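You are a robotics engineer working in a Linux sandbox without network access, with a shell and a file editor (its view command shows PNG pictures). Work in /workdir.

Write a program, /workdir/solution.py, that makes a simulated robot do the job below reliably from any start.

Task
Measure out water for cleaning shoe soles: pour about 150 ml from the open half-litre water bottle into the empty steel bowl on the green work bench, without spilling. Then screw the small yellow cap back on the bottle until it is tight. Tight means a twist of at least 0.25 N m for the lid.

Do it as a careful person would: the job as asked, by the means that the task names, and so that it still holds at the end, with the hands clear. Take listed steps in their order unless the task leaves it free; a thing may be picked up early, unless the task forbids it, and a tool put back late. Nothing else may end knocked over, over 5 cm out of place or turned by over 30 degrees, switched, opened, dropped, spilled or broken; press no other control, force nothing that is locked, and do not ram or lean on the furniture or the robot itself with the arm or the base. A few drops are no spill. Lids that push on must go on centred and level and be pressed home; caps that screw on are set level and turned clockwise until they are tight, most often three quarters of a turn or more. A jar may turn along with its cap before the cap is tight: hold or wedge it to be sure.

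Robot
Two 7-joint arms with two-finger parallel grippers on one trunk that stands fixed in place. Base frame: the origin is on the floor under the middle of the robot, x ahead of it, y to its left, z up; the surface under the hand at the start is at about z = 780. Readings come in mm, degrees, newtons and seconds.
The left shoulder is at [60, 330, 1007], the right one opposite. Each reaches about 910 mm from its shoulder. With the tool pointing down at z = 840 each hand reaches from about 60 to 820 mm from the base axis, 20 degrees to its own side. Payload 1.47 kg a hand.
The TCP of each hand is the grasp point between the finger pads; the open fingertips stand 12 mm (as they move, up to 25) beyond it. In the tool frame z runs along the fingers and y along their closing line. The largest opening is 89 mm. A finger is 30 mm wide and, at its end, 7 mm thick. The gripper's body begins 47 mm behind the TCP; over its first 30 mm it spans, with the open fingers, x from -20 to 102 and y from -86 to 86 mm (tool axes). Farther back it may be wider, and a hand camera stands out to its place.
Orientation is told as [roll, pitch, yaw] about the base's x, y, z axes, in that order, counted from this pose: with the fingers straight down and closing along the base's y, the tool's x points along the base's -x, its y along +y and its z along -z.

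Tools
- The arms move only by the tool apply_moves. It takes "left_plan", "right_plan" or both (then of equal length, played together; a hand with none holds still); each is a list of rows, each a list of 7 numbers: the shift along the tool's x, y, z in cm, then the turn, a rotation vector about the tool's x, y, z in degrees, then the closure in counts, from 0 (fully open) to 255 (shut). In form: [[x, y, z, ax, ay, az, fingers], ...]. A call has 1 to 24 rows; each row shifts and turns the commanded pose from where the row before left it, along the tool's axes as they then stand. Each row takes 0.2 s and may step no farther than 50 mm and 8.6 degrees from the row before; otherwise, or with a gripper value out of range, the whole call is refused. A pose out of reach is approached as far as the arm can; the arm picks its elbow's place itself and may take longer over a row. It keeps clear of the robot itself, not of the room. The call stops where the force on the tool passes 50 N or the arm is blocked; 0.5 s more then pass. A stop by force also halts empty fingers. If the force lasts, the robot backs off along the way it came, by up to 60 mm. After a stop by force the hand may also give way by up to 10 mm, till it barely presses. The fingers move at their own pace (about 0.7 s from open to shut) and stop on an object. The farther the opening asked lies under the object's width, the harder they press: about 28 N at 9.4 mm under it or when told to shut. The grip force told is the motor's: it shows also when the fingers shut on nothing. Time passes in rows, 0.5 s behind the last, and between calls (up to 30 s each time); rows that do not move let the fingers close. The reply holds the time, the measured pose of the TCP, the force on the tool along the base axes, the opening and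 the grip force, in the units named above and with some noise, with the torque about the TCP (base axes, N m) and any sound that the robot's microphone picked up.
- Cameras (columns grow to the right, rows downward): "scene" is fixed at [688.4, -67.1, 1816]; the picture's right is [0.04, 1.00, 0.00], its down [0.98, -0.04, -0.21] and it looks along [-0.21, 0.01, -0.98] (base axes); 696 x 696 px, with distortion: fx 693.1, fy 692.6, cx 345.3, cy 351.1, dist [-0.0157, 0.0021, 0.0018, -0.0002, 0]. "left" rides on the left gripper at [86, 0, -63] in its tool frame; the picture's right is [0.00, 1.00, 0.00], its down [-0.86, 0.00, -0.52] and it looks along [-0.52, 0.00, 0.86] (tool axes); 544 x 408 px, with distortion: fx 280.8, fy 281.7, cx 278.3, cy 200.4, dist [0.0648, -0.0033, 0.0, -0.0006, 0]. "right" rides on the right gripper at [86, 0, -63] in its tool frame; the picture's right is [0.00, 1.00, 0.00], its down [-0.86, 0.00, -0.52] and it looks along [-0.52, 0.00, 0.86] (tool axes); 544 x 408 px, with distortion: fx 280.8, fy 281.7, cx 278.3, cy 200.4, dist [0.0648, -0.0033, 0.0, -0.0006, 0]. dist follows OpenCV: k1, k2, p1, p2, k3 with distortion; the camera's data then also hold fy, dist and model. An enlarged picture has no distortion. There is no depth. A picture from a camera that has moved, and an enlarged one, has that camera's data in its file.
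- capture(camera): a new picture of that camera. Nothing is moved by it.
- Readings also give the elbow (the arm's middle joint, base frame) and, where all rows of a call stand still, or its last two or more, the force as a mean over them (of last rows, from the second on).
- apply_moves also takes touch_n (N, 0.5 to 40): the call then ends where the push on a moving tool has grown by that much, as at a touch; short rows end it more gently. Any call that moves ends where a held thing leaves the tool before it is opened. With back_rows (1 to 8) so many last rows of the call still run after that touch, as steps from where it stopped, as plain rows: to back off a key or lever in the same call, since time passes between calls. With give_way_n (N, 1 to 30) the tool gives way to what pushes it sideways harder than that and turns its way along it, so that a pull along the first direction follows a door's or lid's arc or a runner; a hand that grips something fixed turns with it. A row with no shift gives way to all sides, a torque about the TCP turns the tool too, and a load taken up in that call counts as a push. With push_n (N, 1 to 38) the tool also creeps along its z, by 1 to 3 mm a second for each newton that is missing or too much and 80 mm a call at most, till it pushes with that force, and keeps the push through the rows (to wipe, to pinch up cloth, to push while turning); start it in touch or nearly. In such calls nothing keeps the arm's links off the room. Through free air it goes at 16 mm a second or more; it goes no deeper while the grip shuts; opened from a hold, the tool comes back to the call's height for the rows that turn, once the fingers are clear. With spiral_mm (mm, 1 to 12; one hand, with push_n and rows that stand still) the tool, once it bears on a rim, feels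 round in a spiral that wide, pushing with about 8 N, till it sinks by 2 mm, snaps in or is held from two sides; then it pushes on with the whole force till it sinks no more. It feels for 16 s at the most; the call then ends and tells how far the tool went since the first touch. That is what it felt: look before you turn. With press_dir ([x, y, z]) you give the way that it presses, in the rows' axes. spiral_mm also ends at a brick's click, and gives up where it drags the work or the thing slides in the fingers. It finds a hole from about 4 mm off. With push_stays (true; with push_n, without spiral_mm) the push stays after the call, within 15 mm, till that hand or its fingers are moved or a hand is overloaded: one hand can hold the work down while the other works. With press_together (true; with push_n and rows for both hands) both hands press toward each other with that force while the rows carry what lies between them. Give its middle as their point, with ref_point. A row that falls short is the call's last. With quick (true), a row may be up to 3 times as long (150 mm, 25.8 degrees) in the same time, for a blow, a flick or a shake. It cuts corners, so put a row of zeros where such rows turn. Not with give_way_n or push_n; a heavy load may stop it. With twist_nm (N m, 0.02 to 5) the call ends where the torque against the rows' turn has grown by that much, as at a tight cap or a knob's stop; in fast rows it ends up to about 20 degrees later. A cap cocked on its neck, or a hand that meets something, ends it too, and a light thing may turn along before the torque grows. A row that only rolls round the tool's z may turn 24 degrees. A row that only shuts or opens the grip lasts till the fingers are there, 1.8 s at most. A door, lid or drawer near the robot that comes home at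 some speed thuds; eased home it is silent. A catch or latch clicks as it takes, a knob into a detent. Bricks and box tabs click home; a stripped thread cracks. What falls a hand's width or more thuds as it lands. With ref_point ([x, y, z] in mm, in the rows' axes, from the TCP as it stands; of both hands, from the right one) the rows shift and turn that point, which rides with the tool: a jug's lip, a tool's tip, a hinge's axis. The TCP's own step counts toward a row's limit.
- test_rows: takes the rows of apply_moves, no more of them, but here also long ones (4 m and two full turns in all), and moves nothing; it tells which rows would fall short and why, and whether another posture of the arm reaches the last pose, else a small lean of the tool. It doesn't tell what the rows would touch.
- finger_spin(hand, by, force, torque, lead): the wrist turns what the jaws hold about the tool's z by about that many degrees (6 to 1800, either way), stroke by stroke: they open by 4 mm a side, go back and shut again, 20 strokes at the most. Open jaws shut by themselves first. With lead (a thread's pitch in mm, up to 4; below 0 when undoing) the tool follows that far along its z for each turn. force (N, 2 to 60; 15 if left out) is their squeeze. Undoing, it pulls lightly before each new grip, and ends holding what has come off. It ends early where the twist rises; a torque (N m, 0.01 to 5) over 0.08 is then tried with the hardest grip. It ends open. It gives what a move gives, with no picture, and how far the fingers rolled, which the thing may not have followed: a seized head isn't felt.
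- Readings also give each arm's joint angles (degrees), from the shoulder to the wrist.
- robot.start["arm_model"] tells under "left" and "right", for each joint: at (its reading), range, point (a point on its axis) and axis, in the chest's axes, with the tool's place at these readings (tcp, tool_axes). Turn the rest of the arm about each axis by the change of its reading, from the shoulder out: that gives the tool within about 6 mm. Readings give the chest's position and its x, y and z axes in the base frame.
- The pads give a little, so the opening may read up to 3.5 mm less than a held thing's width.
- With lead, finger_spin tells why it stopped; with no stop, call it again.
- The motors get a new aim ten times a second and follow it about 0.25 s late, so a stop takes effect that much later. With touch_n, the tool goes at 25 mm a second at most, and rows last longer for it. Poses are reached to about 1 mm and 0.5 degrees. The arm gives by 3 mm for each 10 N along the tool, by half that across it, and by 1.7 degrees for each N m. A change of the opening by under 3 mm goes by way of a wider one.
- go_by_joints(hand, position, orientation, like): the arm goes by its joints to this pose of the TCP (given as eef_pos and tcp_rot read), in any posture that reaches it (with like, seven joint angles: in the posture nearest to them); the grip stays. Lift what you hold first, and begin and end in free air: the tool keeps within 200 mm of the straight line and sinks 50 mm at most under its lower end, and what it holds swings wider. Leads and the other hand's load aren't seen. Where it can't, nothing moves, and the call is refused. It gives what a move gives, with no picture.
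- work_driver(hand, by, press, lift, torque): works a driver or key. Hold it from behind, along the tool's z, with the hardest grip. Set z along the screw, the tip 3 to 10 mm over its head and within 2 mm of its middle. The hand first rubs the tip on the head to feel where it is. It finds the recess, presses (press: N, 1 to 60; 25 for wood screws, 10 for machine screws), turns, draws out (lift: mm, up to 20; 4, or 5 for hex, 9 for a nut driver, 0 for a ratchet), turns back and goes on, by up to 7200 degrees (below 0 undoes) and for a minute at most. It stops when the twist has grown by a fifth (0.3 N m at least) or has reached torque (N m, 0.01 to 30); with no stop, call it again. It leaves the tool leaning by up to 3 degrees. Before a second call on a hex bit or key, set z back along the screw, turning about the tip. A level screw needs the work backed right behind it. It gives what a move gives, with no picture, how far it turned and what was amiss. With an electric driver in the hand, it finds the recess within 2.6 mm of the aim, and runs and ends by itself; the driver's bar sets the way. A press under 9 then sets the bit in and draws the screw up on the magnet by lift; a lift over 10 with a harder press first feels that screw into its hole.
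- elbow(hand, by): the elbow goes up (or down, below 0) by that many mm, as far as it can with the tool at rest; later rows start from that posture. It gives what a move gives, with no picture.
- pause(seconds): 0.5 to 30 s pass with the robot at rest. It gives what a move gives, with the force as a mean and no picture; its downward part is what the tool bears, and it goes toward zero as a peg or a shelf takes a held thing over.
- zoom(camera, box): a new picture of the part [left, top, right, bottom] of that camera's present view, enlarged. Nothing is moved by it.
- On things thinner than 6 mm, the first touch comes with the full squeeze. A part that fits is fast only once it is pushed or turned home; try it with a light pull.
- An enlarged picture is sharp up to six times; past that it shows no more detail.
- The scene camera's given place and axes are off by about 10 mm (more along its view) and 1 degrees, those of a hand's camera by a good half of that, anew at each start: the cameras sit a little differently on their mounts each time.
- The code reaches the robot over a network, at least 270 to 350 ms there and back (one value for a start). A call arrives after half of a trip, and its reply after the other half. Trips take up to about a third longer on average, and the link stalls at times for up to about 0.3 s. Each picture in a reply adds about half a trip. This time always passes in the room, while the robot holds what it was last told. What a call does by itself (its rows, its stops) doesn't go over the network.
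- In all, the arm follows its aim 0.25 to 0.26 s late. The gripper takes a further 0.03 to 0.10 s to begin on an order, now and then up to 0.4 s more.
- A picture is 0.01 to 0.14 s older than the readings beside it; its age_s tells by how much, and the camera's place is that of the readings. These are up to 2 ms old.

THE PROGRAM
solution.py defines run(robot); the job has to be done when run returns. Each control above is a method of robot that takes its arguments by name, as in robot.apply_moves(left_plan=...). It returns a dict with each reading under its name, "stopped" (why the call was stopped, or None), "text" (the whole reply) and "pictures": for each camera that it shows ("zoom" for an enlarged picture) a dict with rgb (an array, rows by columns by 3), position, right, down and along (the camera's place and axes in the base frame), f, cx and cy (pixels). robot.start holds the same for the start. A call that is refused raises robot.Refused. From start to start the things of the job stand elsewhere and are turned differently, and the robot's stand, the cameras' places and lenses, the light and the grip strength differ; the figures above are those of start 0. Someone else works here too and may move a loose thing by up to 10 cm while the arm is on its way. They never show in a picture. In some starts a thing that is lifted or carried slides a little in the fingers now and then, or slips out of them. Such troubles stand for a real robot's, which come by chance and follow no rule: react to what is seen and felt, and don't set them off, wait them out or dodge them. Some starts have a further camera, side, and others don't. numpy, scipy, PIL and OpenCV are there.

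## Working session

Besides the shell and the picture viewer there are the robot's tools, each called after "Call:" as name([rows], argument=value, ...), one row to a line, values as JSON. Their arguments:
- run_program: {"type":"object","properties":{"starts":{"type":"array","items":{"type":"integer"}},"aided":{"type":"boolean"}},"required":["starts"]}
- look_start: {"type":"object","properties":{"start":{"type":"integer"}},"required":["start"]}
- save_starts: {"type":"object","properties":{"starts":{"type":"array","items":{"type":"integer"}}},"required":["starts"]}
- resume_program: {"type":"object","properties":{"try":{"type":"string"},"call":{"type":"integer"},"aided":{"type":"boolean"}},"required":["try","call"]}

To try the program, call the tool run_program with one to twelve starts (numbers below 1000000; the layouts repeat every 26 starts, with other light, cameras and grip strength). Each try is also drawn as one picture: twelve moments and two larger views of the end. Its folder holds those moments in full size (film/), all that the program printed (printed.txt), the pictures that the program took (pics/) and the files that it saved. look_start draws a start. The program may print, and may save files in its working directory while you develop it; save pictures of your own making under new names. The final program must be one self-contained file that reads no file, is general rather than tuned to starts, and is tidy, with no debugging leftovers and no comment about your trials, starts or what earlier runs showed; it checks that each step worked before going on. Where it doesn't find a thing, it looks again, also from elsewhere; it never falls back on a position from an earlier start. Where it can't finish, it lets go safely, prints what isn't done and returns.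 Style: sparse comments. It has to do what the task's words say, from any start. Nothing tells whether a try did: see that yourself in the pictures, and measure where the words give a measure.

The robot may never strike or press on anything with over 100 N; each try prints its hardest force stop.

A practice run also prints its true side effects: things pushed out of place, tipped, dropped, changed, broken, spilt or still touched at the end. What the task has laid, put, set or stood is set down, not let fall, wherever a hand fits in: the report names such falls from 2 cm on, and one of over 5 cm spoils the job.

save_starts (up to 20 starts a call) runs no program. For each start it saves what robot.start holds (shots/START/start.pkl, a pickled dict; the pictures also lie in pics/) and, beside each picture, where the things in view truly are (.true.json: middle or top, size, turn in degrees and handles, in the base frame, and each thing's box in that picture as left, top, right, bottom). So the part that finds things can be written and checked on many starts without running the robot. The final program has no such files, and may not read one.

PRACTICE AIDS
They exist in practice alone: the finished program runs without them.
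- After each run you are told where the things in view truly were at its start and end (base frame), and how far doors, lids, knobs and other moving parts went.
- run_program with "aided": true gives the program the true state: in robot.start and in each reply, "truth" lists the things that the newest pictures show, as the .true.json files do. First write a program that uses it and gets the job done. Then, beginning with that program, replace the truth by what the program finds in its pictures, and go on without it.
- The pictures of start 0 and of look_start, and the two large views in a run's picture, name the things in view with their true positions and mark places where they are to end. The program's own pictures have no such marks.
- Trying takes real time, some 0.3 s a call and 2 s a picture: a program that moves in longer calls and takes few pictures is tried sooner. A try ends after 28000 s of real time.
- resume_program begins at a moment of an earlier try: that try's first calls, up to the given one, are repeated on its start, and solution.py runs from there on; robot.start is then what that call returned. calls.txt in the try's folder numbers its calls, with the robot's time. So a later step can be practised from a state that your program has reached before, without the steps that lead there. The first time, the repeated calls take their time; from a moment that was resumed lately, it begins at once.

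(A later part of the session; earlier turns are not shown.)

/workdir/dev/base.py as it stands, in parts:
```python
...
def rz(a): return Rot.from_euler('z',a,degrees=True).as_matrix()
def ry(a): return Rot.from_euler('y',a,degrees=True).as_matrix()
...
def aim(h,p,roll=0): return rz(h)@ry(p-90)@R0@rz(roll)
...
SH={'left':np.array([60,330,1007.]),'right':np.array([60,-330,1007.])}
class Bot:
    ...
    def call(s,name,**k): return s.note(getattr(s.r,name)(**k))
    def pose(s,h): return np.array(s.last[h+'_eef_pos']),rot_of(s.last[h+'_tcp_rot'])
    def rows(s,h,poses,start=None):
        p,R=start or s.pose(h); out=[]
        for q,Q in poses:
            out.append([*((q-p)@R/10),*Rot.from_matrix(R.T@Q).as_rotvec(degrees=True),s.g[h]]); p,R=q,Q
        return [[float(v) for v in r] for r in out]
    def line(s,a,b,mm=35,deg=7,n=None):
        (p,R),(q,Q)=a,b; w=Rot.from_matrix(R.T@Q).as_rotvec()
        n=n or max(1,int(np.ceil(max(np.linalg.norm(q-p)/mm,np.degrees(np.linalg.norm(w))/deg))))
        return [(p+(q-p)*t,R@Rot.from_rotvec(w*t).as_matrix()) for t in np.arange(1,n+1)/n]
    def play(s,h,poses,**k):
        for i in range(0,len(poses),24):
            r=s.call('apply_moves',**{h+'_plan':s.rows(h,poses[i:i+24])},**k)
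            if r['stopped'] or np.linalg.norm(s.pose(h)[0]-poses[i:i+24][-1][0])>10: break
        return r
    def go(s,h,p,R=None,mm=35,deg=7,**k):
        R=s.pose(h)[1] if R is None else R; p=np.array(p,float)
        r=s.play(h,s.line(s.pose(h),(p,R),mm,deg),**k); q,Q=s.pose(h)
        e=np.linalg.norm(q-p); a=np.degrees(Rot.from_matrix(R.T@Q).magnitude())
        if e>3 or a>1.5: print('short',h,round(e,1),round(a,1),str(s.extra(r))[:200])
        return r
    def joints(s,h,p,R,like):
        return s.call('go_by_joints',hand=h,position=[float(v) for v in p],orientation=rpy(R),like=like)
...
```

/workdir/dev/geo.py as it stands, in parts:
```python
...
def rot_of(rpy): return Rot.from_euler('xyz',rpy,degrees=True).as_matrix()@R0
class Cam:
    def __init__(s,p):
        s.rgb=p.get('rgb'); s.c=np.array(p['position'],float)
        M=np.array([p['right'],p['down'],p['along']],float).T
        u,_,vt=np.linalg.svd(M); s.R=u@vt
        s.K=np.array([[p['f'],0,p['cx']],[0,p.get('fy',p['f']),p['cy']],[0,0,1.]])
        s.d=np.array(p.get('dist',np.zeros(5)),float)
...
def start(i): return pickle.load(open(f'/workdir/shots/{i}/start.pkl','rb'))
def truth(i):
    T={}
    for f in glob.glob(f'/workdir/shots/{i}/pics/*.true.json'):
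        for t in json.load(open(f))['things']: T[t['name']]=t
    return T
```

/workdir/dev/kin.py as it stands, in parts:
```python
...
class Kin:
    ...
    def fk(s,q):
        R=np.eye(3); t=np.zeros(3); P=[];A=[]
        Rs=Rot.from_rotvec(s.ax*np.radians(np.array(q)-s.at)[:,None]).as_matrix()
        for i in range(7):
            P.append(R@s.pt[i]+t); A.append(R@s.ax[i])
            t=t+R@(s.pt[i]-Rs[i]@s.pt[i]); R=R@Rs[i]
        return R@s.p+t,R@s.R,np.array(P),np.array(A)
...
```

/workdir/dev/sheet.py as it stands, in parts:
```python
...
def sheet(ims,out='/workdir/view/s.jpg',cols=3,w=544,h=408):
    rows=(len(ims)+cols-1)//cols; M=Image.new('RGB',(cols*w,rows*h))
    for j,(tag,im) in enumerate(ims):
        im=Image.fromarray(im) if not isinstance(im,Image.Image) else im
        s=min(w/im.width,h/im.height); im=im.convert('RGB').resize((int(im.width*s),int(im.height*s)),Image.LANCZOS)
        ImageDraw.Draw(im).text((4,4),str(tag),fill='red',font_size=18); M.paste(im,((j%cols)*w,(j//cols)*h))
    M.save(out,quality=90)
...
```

Call:
run_program(starts=[0,1,2,4,5,6,7,17,18,20,21,23], aided=true)

```text
start 0: the program ran to its end; ended at 21 s after 14 calls; force stops 0; side effects: none; picture: runs/008_start0/film.png
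truly, at the start (base frame, mm): water bottle middle [715.0, -131.0, 886.0], turned 179.0 degrees; steel water bowl middle [362.0, 180.0, 813.0], turned 24.0 degrees; lid middle [420.0, -180.0, 786.0], turned -90.0 degrees
truly, at the end (base frame, mm): water bottle middle [715.0, -131.0, 886.0], turned 179.0 degrees; steel water bowl middle [362.0, 180.0, 813.0], turned 24.0 degrees; sole brush middle [646.0, -280.0, 797.0], turned -70.0 degrees; right small cupboard door middle [824.0, -19.0, 1002.0], turned to 0.0 degrees (shut 0.0, open 112.0); lid middle [420.0, -180.0, 786.0], turned -90.0 degrees; left small cupboard door middle [824.0, 259.0, 1002.0], turned to 0.0 degrees (shut 0.0, open 112.0)
truly, parts that move: left small cupboard door turns from 0 (shut) to 112 (open) degrees: 0 at the start, 0 to 0 on the way, 0 at the end; right small cupboard door turns from 0 (shut) to 112 (open) degrees: 0 at the start, 0 to 0 on the way, 0 at the end
 right 13.1 [450.1, -329.9, 1250.2] [0.4, 75.1, -159.7] q [-74.6, -35.2, 23.1, 129.8, -90.6, -75.6, 86.7] F [0.7, 0.4, 0.4] open 88.7 0.0
 left 13.1 [450.5, 130.1, 1080.1] [0.2, -45.2, -20.2] q [-49.1, -37.3, 47.4, 124.5, -122.9, -47.1, -45.3] F [-0.2, -0.3, 0.4] open 88.7 0.1
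dist 801 psi 60 0 155 {'left hand would fall short': 'row 6, 7 (row 6: joint 5 at its end (1 is at the shoulder); short by 0.0 mm and 28.0 degrees; another posture of the arm reaches the last pose)'}
short left 3.8 0.4 {}
 left 20.1 [666.3, -109.3, 903.4] [0.1, -65.3, -25.4] q [0.5, 47.5, 45.2, 93.4, -137.6, 30.8, -64.6] F [0.5, -1.0, 0.1] open 88.7 0.1

start 1: the program ran to its end; ended at 20 s after 14 calls; force stops 0; side effects: none; picture: runs/008_start1/film.png
truly, at the start (base frame, mm): water bottle middle [747.0, -64.0, 886.0], turned -141.0 degrees; steel water bowl middle [882.0, 200.0, 813.0], turned -45.0 degrees
truly, at the end (base frame, mm): water bottle middle [747.0, -64.0, 886.0], turned -141.0 degrees; steel water bowl middle [882.0, 200.0, 813.0], turned -45.0 degrees; lid middle [670.0, -130.0, 786.0], turned -90.0 degrees; right bench drawer middle [706.0, -37.0, 662.0], slid to 0.0 (shut 0.0, open 330.0); sole brush middle [850.0, -278.0, 797.0], turned -70.0 degrees; right small cupboard door middle [1074.0, 31.0, 1002.0], turned to 0.0 degrees (shut 0.0, open 112.0)
truly, parts that move: right bench drawer slides from 0 (shut) to 330 (open) mm: 0 at the start, 0 to 0 on the way, 0 at the end; right small cupboard door turns from 0 (shut) to 112 (open) degrees: 0 at the start, 0 to 0 on the way, 0 at the end
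 right 12.5 [450.0, -329.5, 1250.2] [0.2, 75.0, -159.9] q [-74.6, -35.2, 23.1, 129.7, -90.7, -75.6, 86.9] F [-0.6, 0.7, -0.2] open 88.5 0.0
 left 12.5 [449.9, 129.8, 1079.6] [0.0, -44.8, -19.9] q [-49.5, -37.2, 47.7, 124.1, -123.4, -47.5, -44.6] F [0.6, 0.4, 0.2] open 88.7 0.0
dist 792 psi 80 30 600 {'every row is in reach': ''}
 left 18.9 [694.2, -46.7, 904.0] [0.1, -65.2, -19.9] q [-1.5, 43.0, 39.9, 95.7, -137.6, 29.0, -59.1] F [0.4, 0.2, -0.3] open 88.7 0.1

start 2: the program ran to its end; ended at 20 s after 14 calls; force stops 0; side effects: none; picture: runs/008_start2/film.png
truly, at the start (base frame, mm): water bottle middle [846.0, 141.0, 886.0], turned 156.0 degrees; steel water bowl middle [893.0, 307.0, 813.0], turned 67.0 degrees
truly, at the end (base frame, mm): water bottle middle [846.0, 141.0, 886.0], turned 156.0 degrees; steel water bowl middle [893.0, 307.0, 813.0], turned 67.0 degrees; sole brush middle [900.0, -54.0, 797.0], turned -70.0 degrees; right bench drawer middle [756.0, -37.0, 662.0], slid to 0.0 (shut 0.0, open 330.0); lid middle [720.0, -130.0, 786.0], turned -90.0 degrees; right small cupboard door middle [1124.0, 31.0, 1002.0], turned to 0.0 degrees (shut 0.0, open 112.0); left small cupboard door middle [1124.0, 309.0, 1002.0], turned to 0.0 degrees (shut 0.0, open 112.0); middle bench drawer middle [756.0, 470.0, 662.0], slid to 0.0 (shut 0.0, open 330.0)
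truly, parts that move: right bench drawer slides from 0 (shut) to 330 (open) mm: 0 at the start, 0 to 0 on the way, 0 at the end; middle bench drawer slides from 0 (shut) to 330 (open) mm: 0 at the start, 0 to 0 on the way, 0 at the end; right small cupboard door turns from 0 (shut) to 112 (open) degrees: 0 at the start, 0 to 0 on the way, 0 at the end; left small cupboard door turns from 0 (shut) to 112 (open) degrees: 0 at the start, 0 to 0 on the way, 0 at the end
 right 12.6 [450.0, -329.9, 1250.0] [0.7, 75.1, -159.4] q [-74.8, -35.3, 23.2, 129.8, -90.5, -75.8, 86.6] F [-1.0, -0.3, 0.0] open 89.0 0.0
 left 12.6 [449.9, 130.3, 1080.3] [0.1, -45.1, -20.0] q [-49.9, -37.7, 47.6, 124.4, -122.6, -47.7, -45.4] F [0.2, 0.1, 0.2] open 88.6 0.1
dist 808 psi 85 30 602 {'every row is in reach': ''}
short left 3.1 0.4 {}
 left 19.3 [793.9, 143.6, 903.4] [-0.4, -65.1, -3.1] q [-18.4, 47.7, 42.3, 90.7, -135.9, 29.2, -64.6] F [0.1, 0.1, -0.2] open 88.6 0.1

start 4: the program ran to its end; ended at 21 s after 14 calls; force stops 0; side effects: none; picture: runs/008_start4/film.png
truly, at the start (base frame, mm): water bottle middle [823.0, 54.0, 886.0], turned 76.0 degrees; steel water bowl middle [605.0, 208.0, 813.0], turned 9.0 degrees
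truly, at the end (base frame, mm): water bottle middle [823.0, 54.0, 886.0], turned 76.0 degrees; steel water bowl middle [605.0, 208.0, 813.0], turned 9.0 degrees; lid middle [670.0, -130.0, 786.0], turned -90.0 degrees; right bench drawer middle [706.0, -37.0, 662.0], slid to 0.0 (shut 0.0, open 330.0); sole brush middle [722.0, -230.0, 797.0], turned -70.0 degrees; right small cupboard door middle [1074.0, 31.0, 1002.0], turned to 0.0 degrees (shut 0.0, open 112.0); left small cupboard door middle [1074.0, 309.0, 1002.0], turned to 0.0 degrees (shut 0.0, open 112.0)
truly, parts that move: right bench drawer slides from 0 (shut) to 330 (open) mm: 0 at the start, 0 to 0 on the way, 0 at the end; right small cupboard door turns from 0 (shut) to 112 (open) degrees: 0 at the start, 0 to 0 on the way, 0 at the end; left small cupboard door turns from 0 (shut) to 112 (open) degrees: 0 at the start, 0 to 0 on the way, 0 at the end
 right 13.5 [450.0, -329.6, 1249.9] [-0.7, 75.1, -160.8] q [-74.6, -35.2, 23.1, 129.8, -90.6, -75.6, 87.0] F [0.5, 0.0, 0.0] open 88.7 0.1
 left 13.5 [450.0, 130.2, 1080.3] [-0.2, -45.2, -19.9] q [-49.4, -37.5, 47.3, 124.7, -122.4, -47.5, -45.7] F [0.4, 1.2, -0.2] open 88.7 0.0
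dist 811 psi 75 0 367 {'every row is in reach': ''}
short left 3.7 0.1 {}
 left 20.7 [771.6, 62.3, 901.0] [0.2, -65.1, -10.0] q [-14.7, 50.6, 46.6, 90.5, -136.4, 31.4, -68.2] F [-0.6, 0.2, -0.5] open 88.7 0.0

start 5: the program ran to its end; ended at 22 s after 14 calls; force stops 0; side effects: none; picture: runs/008_start5/film.png
truly, at the start (base frame, mm): water bottle middle [901.0, 124.0, 886.0], turned -45.0 degrees; steel water bowl middle [790.0, 297.0, 813.0], turned 99.0 degrees
truly, at the end (base frame, mm): water bottle middle [901.0, 124.0, 886.0], turned -45.0 degrees; steel water bowl middle [790.0, 297.0, 813.0], turned 99.0 degrees; left small cupboard door middle [1074.0, 209.0, 1002.0], turned to 0.0 degrees (shut 0.0, open 112.0); right small cupboard door middle [1074.0, -69.0, 1002.0], turned to 0.0 degrees (shut 0.0, open 112.0); middle bench drawer middle [706.0, 370.0, 662.0], slid to 0.0 (shut 0.0, open 330.0); olive duster middle [906.0, 484.0, 793.0], its own corners [[968.0, 546.0, 781.0], [849.0, 525.0, 782.0], [849.0, 455.0, 782.0], [970.0, 449.0, 782.0]], 36% lying open; right bench drawer middle [706.0, -137.0, 662.0], slid to 0.0 (shut 0.0, open 330.0); tie of the olive duster middle [1005.0, 480.0, 782.0]; lid middle [670.0, -230.0, 786.0], turned -90.0 degrees; dark shoe brush middle [1080.0, 480.0, 799.0], turned -84.0 degrees
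truly, parts that move: left small cupboard door turns from 0 (shut) to 112 (open) degrees: 0 at the start, 0 to 0 on the way, 0 at the end; middle bench drawer slides from 0 (shut) to 330 (open) mm: 0 at the start, 0 to 0 on the way, 0 at the end; right bench drawer slides from 0 (shut) to 330 (open) mm: 0 at the start, 0 to 0 on the way, 0 at the end; right small cupboard door turns from 0 (shut) to 112 (open) degrees: 0 at the start, 0 to 0 on the way, 0 at the end
 right 13.3 [449.8, -330.2, 1249.8] [0.3, 74.8, -159.9] q [-74.9, -35.3, 23.2, 129.6, -90.8, -75.7, 87.0] F [0.6, -0.3, 0.9] open 88.6 0.1
 left 13.3 [449.8, 129.6, 1079.9] [-0.2, -45.0, -20.0] q [-49.8, -37.5, 47.6, 124.5, -122.4, -47.8, -45.6] F [-0.1, -0.2, 0.5] open 89.1 0.1
dist 866 psi 85 0 531 {'every row is in reach': ''}
short left 3.9 0.2 {}
 left 20.9 [845.5, 127.6, 901.0] [0.4, -64.8, -4.4] q [-149.0, -59.4, 146.4, 56.9, -131.7, -6.7, -19.1] F [-0.4, 0.2, -0.2] open 89.1 0.0

start 6: the program ran to its end; ended at 22 s after 14 calls; force stops 0; side effects: none; picture: runs/008_start6/film.png
truly, at the start (base frame, mm): water bottle middle [626.0, -310.0, 886.0], turned -110.0 degrees; steel water bowl middle [643.0, 136.0, 813.0], turned 169.0 degrees
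truly, at the end (base frame, mm): water bottle middle [626.0, -310.0, 886.0], turned -110.0 degrees; steel water bowl middle [643.0, 136.0, 813.0], turned 169.0 degrees; lid middle [670.0, -180.0, 786.0], turned -90.0 degrees; sole brush middle [850.0, -317.0, 797.0], turned -70.0 degrees; right bench drawer middle [706.0, -87.0, 662.0], slid to 0.0 (shut 0.0, open 330.0)
truly, parts that move: right bench drawer slides from 0 (shut) to 330 (open) mm: 0 at the start, 0 to 0 on the way, 0 at the end
 right 12.6 [449.9, -330.0, 1250.0] [0.4, 75.1, -159.7] q [-74.8, -35.2, 23.2, 129.8, -90.6, -75.7, 86.7] F [-0.1, 0.2, -0.5] open 88.9 0.2
 left 12.6 [449.6, 129.9, 1079.7] [0.0, -45.2, -20.2] q [-49.6, -37.8, 47.4, 124.8, -122.1, -47.6, -46.0] F [-0.1, 0.2, 0.2] open 88.8 0.0
dist 854 psi 70 0 419 {'every row is in reach': ''}
 left 21.1 [581.9, -275.5, 903.8] [-0.6, -65.1, -37.8] q [13.8, 61.5, 53.9, 79.8, -134.1, 33.2, -81.2] F [0.7, -0.7, -0.1] open 88.8 0.2

start 7: the program ran to its end; ended at 21 s after 14 calls; force stops 0; side effects: none; picture: runs/008_start7/film.png
truly, at the start (base frame, mm): water bottle middle [818.0, -110.0, 886.0], turned -38.0 degrees; steel water bowl middle [735.0, 160.0, 813.0], turned -136.0 degrees
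truly, at the end (base frame, mm): water bottle middle [818.0, -110.0, 886.0], turned -38.0 degrees; steel water bowl middle [735.0, 160.0, 813.0], turned -136.0 degrees; lid middle [670.0, -230.0, 786.0], turned -90.0 degrees; right bench drawer middle [706.0, -137.0, 662.0], slid to 0.0 (shut 0.0, open 330.0); sole brush middle [888.0, -330.0, 797.0], turned -70.0 degrees; right small cupboard door middle [1074.0, -69.0, 1002.0], turned to 0.0 degrees (shut 0.0, open 112.0); left small cupboard door middle [1074.0, 209.0, 1002.0], turned to 0.0 degrees (shut 0.0, open 112.0)
truly, parts that move: right bench drawer slides from 0 (shut) to 330 (open) mm: 0 at the start, 0 to 0 on the way, 0 at the end; right small cupboard door turns from 0 (shut) to 112 (open) degrees: 0 at the start, 0 to 0 on the way, 0 at the end; left small cupboard door turns from 0 (shut) to 112 (open) degrees: 0 at the start, 0 to 0 on the way, 0 at the end
 right 12.6 [450.1, -330.0, 1250.3] [0.4, 75.2, -159.8] q [-74.5, -35.2, 23.0, 129.9, -90.5, -75.6, 86.7] F [0.2, 0.3, -0.5] open 88.8 0.0
 left 12.6 [450.1, 130.2, 1079.8] [0.1, -44.9, -19.9] q [-49.4, -37.3, 47.7, 124.1, -123.5, -47.4, -44.5] F [-0.1, -0.7, 0.2] open 88.9 0.0
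dist 876 psi 75 0 497 {'every row is in reach': ''}
short left 5.6 0.2 {}
short left 3.4 0.4 {}
 left 20.3 [767.6, -89.0, 901.2] [0.0, -64.9, -20.0] q [-132.2, -64.2, 138.8, 51.6, -120.0, -10.8, -23.6] F [-0.9, 1.0, -0.4] open 88.9 0.0

start 17: the program ran to its end; ended at 21 s after 14 calls; force stops 0; side effects: none; picture: runs/008_start17/film.png
truly, at the start (base frame, mm): water bottle middle [781.0, 141.0, 886.0], turned 79.0 degrees; steel water bowl middle [926.0, 388.0, 813.0], turned -75.0 degrees
truly, at the end (base frame, mm): water bottle middle [781.0, 141.0, 886.0], turned 79.0 degrees; steel water bowl middle [926.0, 388.0, 813.0], turned -75.0 degrees; lid middle [720.0, -130.0, 786.0], turned -90.0 degrees; right bench drawer middle [756.0, -37.0, 662.0], slid to 0.0 (shut 0.0, open 330.0); sole brush middle [900.0, -130.0, 797.0], turned -70.0 degrees; middle bench drawer middle [756.0, 470.0, 662.0], slid to 0.0 (shut 0.0, open 330.0); right small cupboard door middle [1124.0, 31.0, 1002.0], turned to 0.0 degrees (shut 0.0, open 112.0); left small cupboard door middle [1124.0, 309.0, 1002.0], turned to 0.0 degrees (shut 0.0, open 112.0)
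truly, parts that move: right bench drawer slides from 0 (shut) to 330 (open) mm: 0 at the start, 0 to 0 on the way, 0 at the end; middle bench drawer slides from 0 (shut) to 330 (open) mm: 0 at the start, 0 to 0 on the way, 0 at the end; right small cupboard door turns from 0 (shut) to 112 (open) degrees: 0 at the start, 0 to 0 on the way, 0 at the end; left small cupboard door turns from 0 (shut) to 112 (open) degrees: 0 at the start, 0 to 0 on the way, 0 at the end
 right 13.1 [449.8, -329.9, 1250.6] [-0.1, 75.1, -160.1] q [-74.7, -35.1, 23.1, 129.7, -90.6, -75.8, 86.8] F [0.2, 0.7, -0.4] open 88.7 0.0
 left 13.1 [450.2, 130.3, 1079.8] [-0.1, -45.0, -19.9] q [-49.8, -37.6, 47.6, 124.5, -122.5, -47.7, -45.5] F [0.2, -0.6, 0.3] open 88.9 0.0
dist 745 psi 90 30 636 {'every row is in reach': ''}
 left 19.8 [725.5, 145.7, 904.3] [0.1, -64.9, -4.8] q [-1.1, 29.4, 19.0, 105.0, -143.7, 23.4, -37.9] F [-0.2, -1.3, 0.1] open 88.9 0.1

start 18: the program ran to its end; ended at 22 s after 14 calls; force stops 0; side effects: none; picture: runs/008_start18/film.png
truly, at the start (base frame, mm): water bottle middle [852.0, -118.0, 886.0], turned 97.0 degrees; steel water bowl middle [747.0, 332.0, 813.0], turned 88.0 degrees
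truly, at the end (base frame, mm): water bottle middle [852.0, -118.0, 886.0], turned 97.0 degrees; steel water bowl middle [747.0, 332.0, 813.0], turned 88.0 degrees; lid middle [770.0, -130.0, 786.0], turned -90.0 degrees; sole brush middle [950.0, -134.0, 797.0], turned -70.0 degrees; right bench drawer middle [806.0, -37.0, 662.0], slid to 0.0 (shut 0.0, open 330.0); right small cupboard door middle [1174.0, 31.0, 1002.0], turned to 0.0 degrees (shut 0.0, open 112.0)
truly, parts that move: right bench drawer slides from 0 (shut) to 330 (open) mm: 0 at the start, 0 to 0 on the way, 0 at the end; right small cupboard door turns from 0 (shut) to 112 (open) degrees: 0 at the start, 0 to 0 on the way, 0 at the end
 right 13.0 [449.7, -330.1, 1250.4] [-0.4, 75.1, -160.5] q [-74.7, -35.1, 23.1, 129.8, -90.6, -75.7, 86.9] F [-0.5, -0.7, 0.2] open 88.7 0.0
 left 13.0 [449.3, 129.9, 1079.9] [-0.1, -45.0, -20.1] q [-49.8, -37.7, 47.5, 124.6, -122.3, -47.9, -45.8] F [-0.5, 0.1, -0.2] open 88.6 0.0
dist 910 psi 90 0 489 {'left hand would fall short': 'row 2, 3 (row 2: joint 3 at its end (1 is at the shoulder); short by 15.0 mm and 0.0 degrees; another posture of the arm reaches the last pose)'}
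short left 3.5 0.3 {}
short left 3.1 0.3 {}
 left 21.3 [802.0, -101.3, 904.3] [-0.8, -65.0, -18.7] q [-144.3, -64.3, 160.5, 53.3, -73.1, -1.0, -87.6] F [-0.7, 1.1, -0.1] open 88.6 0.1

start 20: the program ran to its end; ended at 21 s after 14 calls; force stops 0; side effects: none; picture: runs/008_start20/film.png
truly, at the start (base frame, mm): water bottle middle [903.0, 99.0, 886.0], turned -10.0 degrees; steel water bowl middle [738.0, 362.0, 813.0], turned -82.0 degrees
truly, at the end (base frame, mm): water bottle middle [903.0, 99.0, 886.0], turned -10.0 degrees; steel water bowl middle [738.0, 362.0, 813.0], turned -82.0 degrees; right small cupboard door middle [1074.0, 31.0, 1002.0], turned to 0.0 degrees (shut 0.0, open 112.0); sole brush middle [850.0, -147.0, 797.0], turned -70.0 degrees; right bench drawer middle [706.0, -37.0, 662.0], slid to 0.0 (shut 0.0, open 330.0); lid middle [670.0, -130.0, 786.0], turned -90.0 degrees; left small cupboard door middle [1074.0, 309.0, 1002.0], turned to 0.0 degrees (shut 0.0, open 112.0)
truly, parts that move: right bench drawer slides from 0 (shut) to 330 (open) mm: 0 at the start, 0 to 0 on the way, 0 at the end; right small cupboard door turns from 0 (shut) to 112 (open) degrees: 0 at the start, 0 to 0 on the way, 0 at the end; left small cupboard door turns from 0 (shut) to 112 (open) degrees: 0 at the start, 0 to 0 on the way, 0 at the end
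 right 12.9 [450.3, -329.8, 1249.9] [0.6, 75.1, -159.5] q [-74.7, -35.2, 23.1, 129.9, -90.5, -75.6, 86.6] F [0.2, 1.0, 0.1] open 89.0 0.0
 left 12.9 [450.2, 130.2, 1080.5] [0.1, -45.3, -20.0] q [-49.5, -37.7, 47.4, 124.6, -122.5, -47.4, -45.5] F [0.4, 0.0, -0.7] open 89.1 0.1
dist 874 psi 90 0 481 {'every row is in reach': ''}
 left 20.8 [849.4, 101.4, 901.6] [-0.3, -65.5, -4.9] q [-146.7, -63.4, 140.4, 52.4, -122.7, -9.3, -22.1] F [0.8, 1.0, -0.2] open 89.1 0.1

start 21: the program ran to its end; ended at 19 s after 14 calls; force stops 0; side effects: none; picture: runs/008_start21/film.png
truly, at the start (base frame, mm): water bottle middle [626.0, -232.0, 886.0], turned 41.0 degrees; steel water bowl middle [860.0, 47.0, 813.0], turned -87.0 degrees
truly, at the end (base frame, mm): water bottle middle [626.0, -232.0, 886.0], turned 41.0 degrees; steel water bowl middle [860.0, 47.0, 813.0], turned -87.0 degrees; lid middle [720.0, -230.0, 786.0], turned -90.0 degrees; sole brush middle [769.0, -330.0, 797.0], turned -70.0 degrees; right bench drawer middle [756.0, -137.0, 662.0], slid to 0.0 (shut 0.0, open 330.0)
truly, parts that move: right bench drawer slides from 0 (shut) to 330 (open) mm: 0 at the start, 0 to 0 on the way, 0 at the end
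 right 12.4 [450.2, -330.3, 1249.8] [-0.3, 74.9, -160.5] q [-74.8, -35.2, 23.2, 129.7, -90.7, -75.7, 87.1] F [-0.5, -0.8, 0.2] open 88.7 0.0
 left 12.4 [450.0, 130.5, 1079.7] [-0.3, -45.0, -19.8] q [-49.1, -37.1, 47.2, 124.5, -123.0, -47.3, -45.2] F [0.0, 0.6, -0.7] open 88.7 0.0
dist 798 psi 70 30 616 {'every row is in reach': ''}
short left 4.3 0.2 {}
 left 18.6 [580.9, -200.0, 902.7] [0.2, -65.4, -35.0] q [12.8, 44.6, 40.9, 94.4, -137.9, 29.4, -60.5] F [-0.2, -0.9, 0.3] open 88.7 0.0

start 23: the program ran to its end; ended at 20 s after 14 calls; force stops 0; side effects: none; picture: runs/008_start23/film.png
truly, at the start (base frame, mm): water bottle middle [561.0, 10.0, 886.0], turned 27.0 degrees; steel water bowl middle [787.0, 196.0, 813.0], turned -57.0 degrees
truly, at the end (base frame, mm): water bottle middle [561.0, 10.0, 886.0], turned 27.0 degrees; steel water bowl middle [787.0, 196.0, 813.0], turned -57.0 degrees; lid middle [670.0, -230.0, 786.0], turned -90.0 degrees; right bench drawer middle [706.0, -137.0, 662.0], slid to 0.0 (shut 0.0, open 330.0); sole brush middle [850.0, -201.0, 797.0], turned -70.0 degrees
truly, parts that move: right bench drawer slides from 0 (shut) to 330 (open) mm: 0 at the start, 0 to 0 on the way, 0 at the end
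 right 12.8 [450.4, -329.8, 1250.2] [0.4, 75.2, -159.6] q [-74.5, -35.1, 23.1, 129.9, -90.5, -75.6, 86.6] F [0.2, -0.7, 0.2] open 88.6 0.1
 left 12.8 [450.4, 130.9, 1079.5] [-0.1, -45.0, -20.0] q [-48.9, -36.8, 47.2, 124.4, -123.4, -47.1, -45.0] F [0.2, 0.1, 0.1] open 88.8 0.1
dist 594 psi 80 0 539 {'every row is in reach': ''}
short left 3.1 0.3 {}
 left 19.2 [510.7, 30.5, 903.3] [0.8, -64.8, -23.1] q [34.9, 4.5, 1.2, 137.3, -153.1, 28.7, -18.5] F [-0.9, 0.0, 0.4] open 88.8 0.0
```

```bash
cd /workdir
cat > dev/layouts.py <<'E'
from geo import truth
CAP=[(420,-180),(670,-130),(720,-130),(720,-180),(670,-130),(670,-230),(670,-180),(670,-230),(720,-180),(720,-180),(720,-130),(770,-230),(470,-130),(670,-230),(770,-180),(720,-180),(770,-180),(720,-130),(770,-130),(420,-280),(670,-130),(720,-230),(670,-130),(670,-230),(670,-180),(770,-180)]
LAY=[dict(cap=CAP[i],edge=CAP[i][0]-140,bottle=truth(i)['water bottle']['centre'][:2],bowl=truth(i)['steel water bowl']['centre'][:2]) for i in range(26)]
E
cat >> dev/kin.py <<'E'
def ik(k,p,R,q0,fix=None,it=200):
    q=np.array(q0,float); w=np.ones(7)
    if fix is not None: w[fix]=0
    for _ in range(it):
        a,A,P,X=k.fk(q); e=np.r_[(p-a)/300,Rot.from_matrix(R@A.T).as_rotvec()]
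        if np.linalg.norm(e)<1e-4: return q
        J=np.r_[np.cross(X,a-P).T/300,X.T]*w
        d=J.T@np.linalg.solve(J@J.T+1e-3*np.eye(6),e); d*=min(1,0.2/np.abs(d).max())
        q=np.clip(q+np.degrees(d),k.lim[:,0],k.lim[:,1])
E
cat > /tmp/a.py <<'E'
import sys; sys.path.insert(0,'/workdir/dev')
from kin import *
m=start(1)['arm_model']; k=Kin(m['left']); kr=Kin(m['right'])
for p,R in (([560,130,1100],aim(-5,45)),([560,150,1120],aim(5,60)),([600,130,1100],aim(0,35))):
    for j7 in (-150,-120,-90,-60,-30):
        q=ik(k,np.array(p),R,[20,10,0,100,-180-j7,40,j7],fix=6); print(p,j7,q if q is None else q.round())
for p,R in (([550,-330,1250],aim(20,20,180)),([620,-200,1300],aim(50,25,180)),([600,-250,1250],aim(30,30,180)),([560,-330,1100],aim(180,90))):
    for j3 in (-20,0,20):
        q=ik(kr,np.array(p),R,[0,10,j3,90,0,20,0],fix=2); print(p,j3,q if q is None else q.round())
E
python3 /tmp/a.py
```

```text
[560, 130, 1100] -150 [  -6.  -18.   28.  130.  -14.   23. -150.]
[560, 130, 1100] -120 [  80.  -23.  -48.  126.  -59.   39. -120.]
[560, 130, 1100] -90 None
[560, 130, 1100] -60 None
[560, 130, 1100] -30 [  89.   52. -112.   99. -111.  -61.  -30.]
[560, 150, 1120] -150 [ -17.  -13.   38.  113.   -7.   50. -150.]
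[560, 150, 1120] -120 [ -72.   31.  116.  109.  -54.   70. -120.]
[560, 150, 1120] -90 None
[560, 150, 1120] -60 None
[560, 150, 1120] -30 None
[600, 130, 1100] -150 [ 134.   24. -115.  130.   -3.    8. -150.]
[600, 130, 1100] -120 [ -24.  -13.   43.  128.  -43.   13. -120.]
[600, 130, 1100] -90 None
[600, 130, 1100] -60 None
[600, 130, 1100] -30 [  89.   58. -112.  102. -102.  -52.  -30.]
[550, -330, 1250] -20 [ 23. -35. -20. 134.  35.  15. -50.]
[550, -330, 1250] 0 [ -4. -32.   0. 131.  62.  26. -68.]
[550, -330, 1250] 20 [-34. -35.  20. 129.  77.  40. -75.]
[620, -200, 1300] -20 [ 22.  -9. -20.  98.  55.  52. -69.]
[620, -200, 1300] 0 [ -1.  -8.   0.  98.  59.  55. -71.]
[620, -200, 1300] 20 [-23.  -8.  20.  98.  63.  57. -72.]
[600, -250, 1250] -20 [ 27. -21. -20. 117.  32.  29. -45.]
[600, -250, 1250] 0 [  3. -19.   0. 116.  45.  34. -54.]
[600, -250, 1250] 20 [-22. -20.  20. 115.  56.  40. -60.]
[560, -330, 1100] -20 [ 19.   5. -20.  89.   2.  86.  -1.]
[560, -330, 1100] 0 [ 0.  5.  0. 89.  0. 86.  0.]
[560, -330, 1100] 20 [-19.   5.  20.  89.  -2.  86.   1.]
```

```bash
cd /workdir; cat > solution.py <<'E'
import sys; sys.path.insert(0,'/workdir/dev')
from base import *
from layouts import LAY
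def unit(a): return np.array([np.cos(np.radians(a)),np.sin(np.radians(a)),0])
def azim(h,p): d=np.array(p[:2])-SH[h][:2]; return np.degrees(np.arctan2(d[1],d[0]))
def run(robot):
    b=Bot(robot); L='left'; Rr='right'; f=open('out.txt','w')
    plans={h+'_plan':b.rows(h,b.line(b.pose(h),(np.array([400,y,1150.]),aim(0,66)),n=8)) for h,y in((L,200),(Rr,-200))}
    b.call('apply_moves',**plans); print(b.last['left_joint angles'],file=f)
    b.joints(Rr,[560,-330,1100],aim(180,90),[0,5,0,89,0,86,0])
    b.go(Rr,[400,-450,1250])
    for post in range(2):
      if post==1: b.joints(L,[520,200,1130],aim(0,60),[18,-12,0,115,-20,50,-150]); print(b.last['left_joint angles'],file=f)
      for i,l in enumerate(LAY):
        B=l['bottle']; W=l['bowl']
        az=azim(L,B); G=np.array([B[0],B[1],780+97.]); R=aim(az+10,25); aw=azim(L,W)
        S=np.array([max(l['edge']+50,600),-160,877.]); RS=aim(azim(L,S)+10,25)
        out=[]
        for rel,de,off in ((88,78,25),(100,78,25),(100,90,25),(75,78,25)):
            psi=aw+rel; P=np.array([W[0],W[1],890])-unit(psi)*138-unit(aw)*off
            Q=lambda f:(P,rz(psi)@ry(f)@aim(-de,25))
            path=[(G-R[:,2]*200,R),(G,R),(G+[0,0,20],R),Q(0),Q(45),Q(90),Q(45),Q(0),(S,RS)]
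            t=b.call('test_rows',left_plan=b.rows(L,path)).get('left hand would fall short')
            out.append('ok' if t is None else t.replace('(1 is at the shoulder)','').replace(' at its end ','').replace('row ','').split('; another')[0].replace(' degrees','').replace('short by','')[:48])
        print(post,i,out,file=f,flush=True)
E
```

```text
(no output)
```

Call:
run_program(starts=[8])

```text
start 8: the program ran to its end; ended at 92 s after 212 calls; force stops 0; side effects: none; picture: runs/009_start8/film.png
truly, at the start (base frame, mm): water bottle middle [701.0, -60.0, 886.0], turned -79.0 degrees; steel water bowl middle [707.0, 271.0, 813.0], turned 56.0 degrees
truly, at the end (base frame, mm): water bottle middle [701.0, -60.0, 886.0], turned -79.0 degrees; steel water bowl middle [707.0, 271.0, 813.0], turned 56.0 degrees
```

```bash
cd /workdir; grep -v "\['ok', 'ok', 'ok', 'ok'\]" runs/009*/out.txt
```

```text
[46.2, -39.2, -11.8, 127.2, -22.5, 72.5, -141.1]
0 0 ['6, 7 (6: joint 4, 5;  0.0 mm and 22.0', 'ok', "6, 7 (6: the arm would meet the robot's body;  0", "4, 5, 6, 7, 8 (4: the arm would meet the robot's"]
0 18 ['2, 3 (2: the arm is stretched;  16.0 mm and 0.0', '2, 3 (2: the arm is stretched;  16.0 mm and 0.0', '2, 3 (2: the arm is stretched;  16.0 mm and 0.0', '2, 3 (2: the arm is stretched;  16.0 mm and 0.0']
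0 21 ['ok', 'ok', 'ok', '6, 7 (6: the arm is stretched;  0.0 mm and 13.0']
0 23 ['ok', 'ok', '6, 7 (6: joint 2, 5;  1.0 mm and 22.0', 'ok']
[28.3, -21.3, -7.3, 122.1, -16.5, 51.8, -151.9]
1 0 ["6, 7 (6: the arm would meet the robot's body;  0", 'ok', "6, 7 (6: the arm would meet the robot's body;  0", "4, 5, 6, 7, 8 (4: the arm would meet the robot's"]
1 18 ['2, 3 (2: the arm is stretched;  15.0 mm and 0.0', '2, 3 (2: the arm is stretched;  15.0 mm and 0.0', '2, 3 (2: the arm is stretched;  15.0 mm and 0.0', '2, 3 (2: the arm is stretched;  15.0 mm and 0.0']
1 21 ['ok', 'ok', 'ok', '6, 7 (6: the arm is stretched;  2.0 mm and 11.0']
1 23 ['ok', 'ok', '6, 7 (6: joint 2, 5;  1.0 mm and 21.0', 'ok']
```

```bash
cd /workdir
cat > dev/vis.py <<'E'
import numpy as np, cv2
from scipy.spatial.transform import Rotation as Rot
BENCH=780.
LENS_AT=np.array([86.,0,-63])
LENS_AXES=np.array([[0,1,0],[-0.8563,0,-0.5165],[-0.5165,0,0.8563]]).T
def turn(v): return Rot.from_rotvec(v,degrees=True).as_matrix()

class View:
    def __init__(self,pic,fix=np.zeros(6)):
        self.pic=pic
        self.rgb=pic['rgb'].astype(np.float32)
        u,_,vt=np.linalg.svd(np.array([pic['right'],pic['down'],pic['along']],float).T)
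        self.given=np.array(pic['position'],float),u@vt
        self.K=np.array([[pic['f'],0,pic['cx']],[0,pic.get('fy',pic['f']),pic['cy']],[0,0,1.]])
        self.dist=np.array(pic.get('dist',np.zeros(5)),float)
        self.mount(fix)
    def mount(self,fix):
        c,R=self.given
        self.c,self.R=c+R@fix[:3],R@turn(fix[3:])
    def lens(self,q):
        z=np.maximum(q[...,2],1e-3); x,y=q[...,0]/z,q[...,1]/z
        r2=np.minimum(x*x+y*y,3); k1,k2,p1,p2,k3=self.dist
        g=1+r2*(k1+r2*(k2+r2*k3))
        x,y=np.clip(x,-9,9),np.clip(y,-9,9)
        u=x*g+2*p1*x*y+p2*(r2+2*x*x); v=y*g+p1*(r2+2*y*y)+2*p2*x*y
        return np.stack([u*self.K[0,0]+self.K[0,2],v*self.K[1,1]+self.K[1,2]],-1)
    def project(self,P): return self.lens((np.asarray(P,float)-self.c)@self.R)
    def rays(self,uv):
        n=cv2.undistortPoints(np.asarray(uv,float).reshape(-1,1,2),self.K,self.dist).reshape(-1,2)
        return np.c_[n,np.ones(len(n))]@self.R.T
    def on_plane(self,uv,z):
        d=self.rays(uv); return self.c+d*((z-self.c[2])/d[:,2:])

def sample(img,uv):
    """Bilinear lookup; NaN outside the picture."""
    flat=np.asarray(uv,np.float32).reshape(-1,2); n=len(flat)
    grid=np.resize(flat,(n//1000+1,1000,2))
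    out=cv2.remap(img,grid,None,cv2.INTER_LINEAR,borderMode=cv2.BORDER_CONSTANT,borderValue=(np.nan,)*4)
    return out.reshape((-1,)+img.shape[2:])[:n].reshape(np.shape(uv)[:-1]+img.shape[2:])

def normals(uv,inside):
    t=np.gradient(uv,axis=-2); n=np.stack([t[...,1],-t[...,0]],-1)
    n/=np.linalg.norm(n,axis=-1,keepdims=True)+1e-9
    return n*np.sign(((uv-inside)*n).sum(-1,keepdims=True))

def fit_outline(outline,edges,x0,sigma,radii,floor):
    """Move a model's outline onto edges. outline(x) -> points, normals (px);
    edges(points along the normals) -> edge strength. Returns x and the share of the outline found."""
    x0=np.array(x0,float); x=x0.copy(); sigma=np.broadcast_to(sigma,x.shape)
    for r in radii:
        uv,n=outline(x); t=np.arange(-r-1,r+1.01,0.5)
        e=edges(uv[:,None]+t[:,None]*n[:,None],n[:,None])
        seen=np.isfinite(e).all(1); e=np.nan_to_num(e)
        k=(e*np.exp(-0.5*(t/(1.5*r))**2))[:,1:-1].argmax(1)+1; i=np.arange(len(e))
        a,b,c=e[i,k-1],e[i,k],e[i,k+1]
        d=t[k]+0.25*np.clip((a-c)/np.minimum(a-2*b+c,-1e-9),-1,1)
        good=seen&(b>floor); w0=good*np.minimum(b/(3*floor),1)
        J=np.stack([((outline(x+0.1*s)[0]-uv)*n).sum(1)/0.1 for s in np.eye(len(x))],1)
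        step=np.zeros(len(x))
        for scale in (r,r/2,r/4,r/4):
            w=w0/(1+((d-J@step)/max(scale,0.4))**2)**2
            step=np.linalg.solve((J.T*w)@J+np.diag(sigma**-2.),(J.T*w)@d+(x0-x)/sigma**2)
        x=x+step
    hit=good&(np.abs(d-J@step)<1.2)
    return x,hit,seen

FG=dict(half=15.,tip=12.,thick=7.,step=8.5,padtip=12.,padhalf=15.,gap=0.)
def finger_edges(opening,G=FG):
    h=opening/2+G['gap']; out=[]
    for s in (-1,1):
        for a,b,n in (([-G['padhalf'],h,8],[-G['padhalf'],h,-24],14),([-11,h,G['padtip']],[11,h,G['padtip']],8),
                      ([G['half'],h+2,G['tip']],[G['half'],h+5.5,G['tip']],5),([G['half'],h+G['thick'],9],[G['half'],h+G['thick'],-1],6),
                      ([G['half'],h+G['step'],-9],[G['half'],h+G['step'],-22],8)):
            out.append((np.linspace(a,b,n)*[1,s,1],np.array([0,s*(h+3),-5.])))
    return out

def calibrate(shots,G=FG,x0=None,sig=(5,5,5,.5,.5,.5)):
    """shots: (picture, TCP position, TCP rotation, opening) with open, empty fingers."""
    views=[View(s[0]) for s in shots]; v=views[0]; _,p,R,opening=shots[0]
    c0=np.mean([(w.c-s[1])@s[2] for w,s in zip(views,shots)],0)
    R0=Rot.from_matrix([s[2].T@w.R for w,s in zip(views,shots)]).mean().as_matrix()
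    lines=finger_edges(np.mean([s[3] for s in shots]),G)
    def outline(x):
        see=lambda P:v.lens(((P-c0)@R0-x[:3])@turn(x[3:]))
        uv=[see(P) for P,_ in lines]
        return np.concatenate(uv),np.concatenate([normals(u,see(l[1])) for u,l in zip(uv,lines)])
    light=np.dstack([np.log(w.rgb.mean(2)+12) for w in views[:4]])
    def edges(blur):
        img=cv2.GaussianBlur(light,(0,0),blur).reshape(light.shape)
        return lambda uv,n:np.tanh((sample(img,uv+blur*n)-sample(img,uv-blur*n))/0.5).mean(-1)
    if x0 is None:
        g=np.arange(-15,15.1,1.5); grid=np.stack(np.meshgrid(g,g,g),-1).reshape(-1,3)
        P=(np.concatenate([l[0] for l in lines])-c0)@R0
        score=np.nan_to_num(edges(2.5)(v.lens(P-grid[:,None]),outline(np.zeros(6))[1]),nan=0.1).mean(1)
        x0=np.r_[grid[score.argmax()],0,0,0]
    x,hit,seen=fit_outline(outline,edges(1.0),x0,np.array(sig),(6,4,3,2,2),0.05)
    return x,hit,seen,outline,edges
E
cat > dev/data.py <<'E'
import pickle,glob,numpy as np
from geo import rot_of
def logs(pat):
    out={}
    for d in sorted(glob.glob(f'/workdir/runs/{pat}'),key=lambda d:int(d.split('start')[-1])):
        try: out[d.split('/')[-1]]=pickle.load(open(d+'/log.pkl','rb'))
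        except FileNotFoundError: pass
    return out
def shot(e):
    h=e['cam']; r=e['read']; return e['pic'],np.array(r[h+'_eef_pos']),rot_of(r[h+'_tcp_rot']),r[h+'_opening']
E
cat > /tmp/a.py <<'E'
import sys; sys.path.insert(0,'/workdir/dev')
from vis import *; from data import *; from sheet import sheet
np.set_printoptions(precision=2,suppress=True,linewidth=200)
X=[];D=[];ims=[]
for name,L in logs('008*').items():
    for h in ('left','right'):
        S=[shot(e) for e in L if e['cam']==h and e['tag'] in('start','s1','s2')]
        x,hit,seen,outline,edges=calibrate(S); X.append(x)
        uv,n=outline(x); t=np.arange(-4,4.01,.1); e=np.nan_to_num(edges(1.0)(uv[:,None]+t[:,None]*n[:,None],n[:,None])); d=t[e.argmax(1)]; d[~seen]=np.nan; D.append(d)
        print(name,h,x,hit.sum(),seen.sum(),((View(S[0][0]).c-S[0][1])@S[0][2]),((View(S[2][0]).c-S[2][1])@S[2][2]))
        if len(ims)<4:
            k=3; im=cv2.resize((255*(S[1][0]['rgb'][220:408]/255.)**0.6).astype(np.uint8),None,fx=k,fy=k,interpolation=cv2.INTER_CUBIC)
            for p,g in zip(uv,hit): cv2.circle(im,tuple(((p-[0,220]+.5)*k).astype(int)),2,(0,255,0) if g else (255,0,0),-1)
            ims.append((name,im))
print(np.mean(X,0),np.std(X,0)); print(np.nanmedian(D,0).reshape(2,-1))
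sheet(ims[:2],cols=1,w=1632,h=564)
E
python3 /tmp/a.py
```

```text
008_start0 left [-3.75 -1.19 -0.22 -0.08 -0.32 -0.02] 72 75 [ 86.4   0.9 -62.4] [ 86.76   0.78 -63.1 ]
008_start0 right [ 1.23  5.    0.55 -0.05 -0.14 -0.18] 58 80 [ 85.6  -0.9 -63.4] [ 86.31   1.05 -62.96]
008_start1 left [ 1.68 -7.91  5.78 -0.19  0.22  0.14] 59 64 [ 85.6   0.1 -63. ] [ 86.09   0.76 -62.52]
008_start1 right [ 2.11  6.35 -2.53 -0.01  0.04  0.1 ] 64 82 [ 87.   -0.4 -63.1] [ 86.43  -0.49 -63.43]
008_start2 left [-0.21  3.81  8.22 -0.11 -0.1  -0.17] 53 74 [ 86.1  -0.8 -62.5] [ 85.97  -0.52 -62.89]
008_start2 right [ 1.34  4.72  6.01 -0.06  0.09  0.39] 51 76 [ 86.5   0.7 -62.8] [ 86.32  -1.05 -62.94]
008_start4 left [ 0.42  2.58  8.44 -0.21  0.01  0.06] 47 74 [ 87.   -0.1 -62.8] [ 86.99   0.07 -63.19]
008_start4 right [-1.49  2.18  1.62 -0.07  0.08  0.26] 65 77 [ 85.8   0.1 -63.2] [ 86.63   0.59 -62.58]
008_start5 left [-7.31 -2.06  2.21  0.06 -0.49 -0.31] 56 73 [ 86.9   0.5 -62.8] [ 87.09   0.23 -63.34]
008_start5 right [ 0.27 -1.37  2.96 -0.03  0.11 -0.1 ] 68 74 [ 85.3   0.3 -63.2] [ 86.78   0.1  -62.75]
008_start6 left [-1.47 -1.74 11.55 -0.16 -0.   -0.69] 49 66 [ 85.3   0.1 -63.1] [ 85.35   0.84 -62.24]
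008_start6 right [-4.04  0.95  5.84 -0.27 -0.4  -0.49] 59 74 [ 87.3  -0.3 -63.4] [ 86.23   0.04 -64.17]
008_start7 left [-2.95 -4.59 12.29 -0.16  0.2   0.3 ] 54 60 [ 85.5   0.9 -62.6] [ 86.15   0.67 -62.84]
008_start7 right [ 1.1  -3.14  3.35 -0.19  0.36  0.12] 65 72 [ 86.8  -0.3 -63.2] [ 86.4    0.13 -63.66]
008_start17 left [ 1.27 -1.67 -9.28  0.02 -0.02 -0.13] 73 80 [ 85.6  -0.6 -62.8] [ 85.97  -0.92 -62.21]
008_start17 right [-4.14  0.86 10.57 -0.13  0.31  0.34] 50 70 [ 86.9   0.8 -63.1] [ 85.89  -0.8  -63.36]
008_start18 left [ 1.11  3.82  2.71 -0.05  0.04  0.31] 59 77 [ 87.1  -0.3 -62.6] [ 86.75  -0.59 -62.84]
008_start18 right [-0.57 -3.93 -9.35  0.06 -0.19 -0.39] 68 78 [ 85.3   0.7 -63.2] [ 86.45  -0.81 -62.04]
008_start20 left [ 2.63  1.3  13.26 -0.03 -0.22 -0.21] 49 67 [ 85.4   0.2 -62.4] [ 86.14   0.28 -62.17]
008_start20 right [ 2.49 -1.5  -0.75 -0.08  0.1  -0.02] 60 76 [ 87.1  -0.7 -63.1] [ 86.4    0.14 -64.59]
008_start21 left [ 8.5   3.17  9.91 -0.15 -0.01  0.02] 55 69 [ 85.7   0.5 -62.9] [ 85.86   0.3  -62.81]
008_start21 right [ 0.26 -2.2   4.03 -0.13  0.02 -0.14] 65 72 [ 87.1  -0.4 -63. ] [ 86.02  -0.1  -63.91]
008_start23 left [-3.9   2.61  2.19 -0.   -0.02  0.03] 52 76 [ 85.9   0.8 -62.7] [ 86.22   0.32 -63.45]
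008_start23 right [ 4.31 -7.31  0.65 -0.18  0.5  -0.06] 61 71 [ 86.2  -1.1 -63. ] [ 86.1    0.97 -63.25]
[-0.05 -0.05  3.75 -0.09  0.01 -0.03] [3.22 3.71 5.82 0.09 0.23 0.26]
[[-0.4  -0.65 -0.5  -0.65 -0.55 -0.45 -0.4  -0.5  -0.5  -0.4  -0.7  -0.4  -0.5  -3.5   0.1   0.    0.2   0.05  0.05  0.25  0.2   0.25 -0.3  -0.5  -0.45 -0.35 -0.5   1.3   1.3   1.3   1.4   1.55
   1.4  -0.2  -0.2  -0.2  -0.2  -0.1  -0.1  -0.05  0.  ]
 [-0.6  -0.3  -0.6  -0.7  -0.65 -0.9  -0.7  -0.6  -0.7  -0.9  -0.8  -0.65 -0.5  -3.9  -0.05 -0.05  0.15  0.1   0.2   0.15  0.2   0.15 -0.3  -0.9  -0.75 -0.4  -0.3   1.5   1.35  1.35  1.7   1.55
   1.55 -0.2  -0.2  -0.1  -0.15 -0.1  -0.1  -0.1   0.  ]]
```

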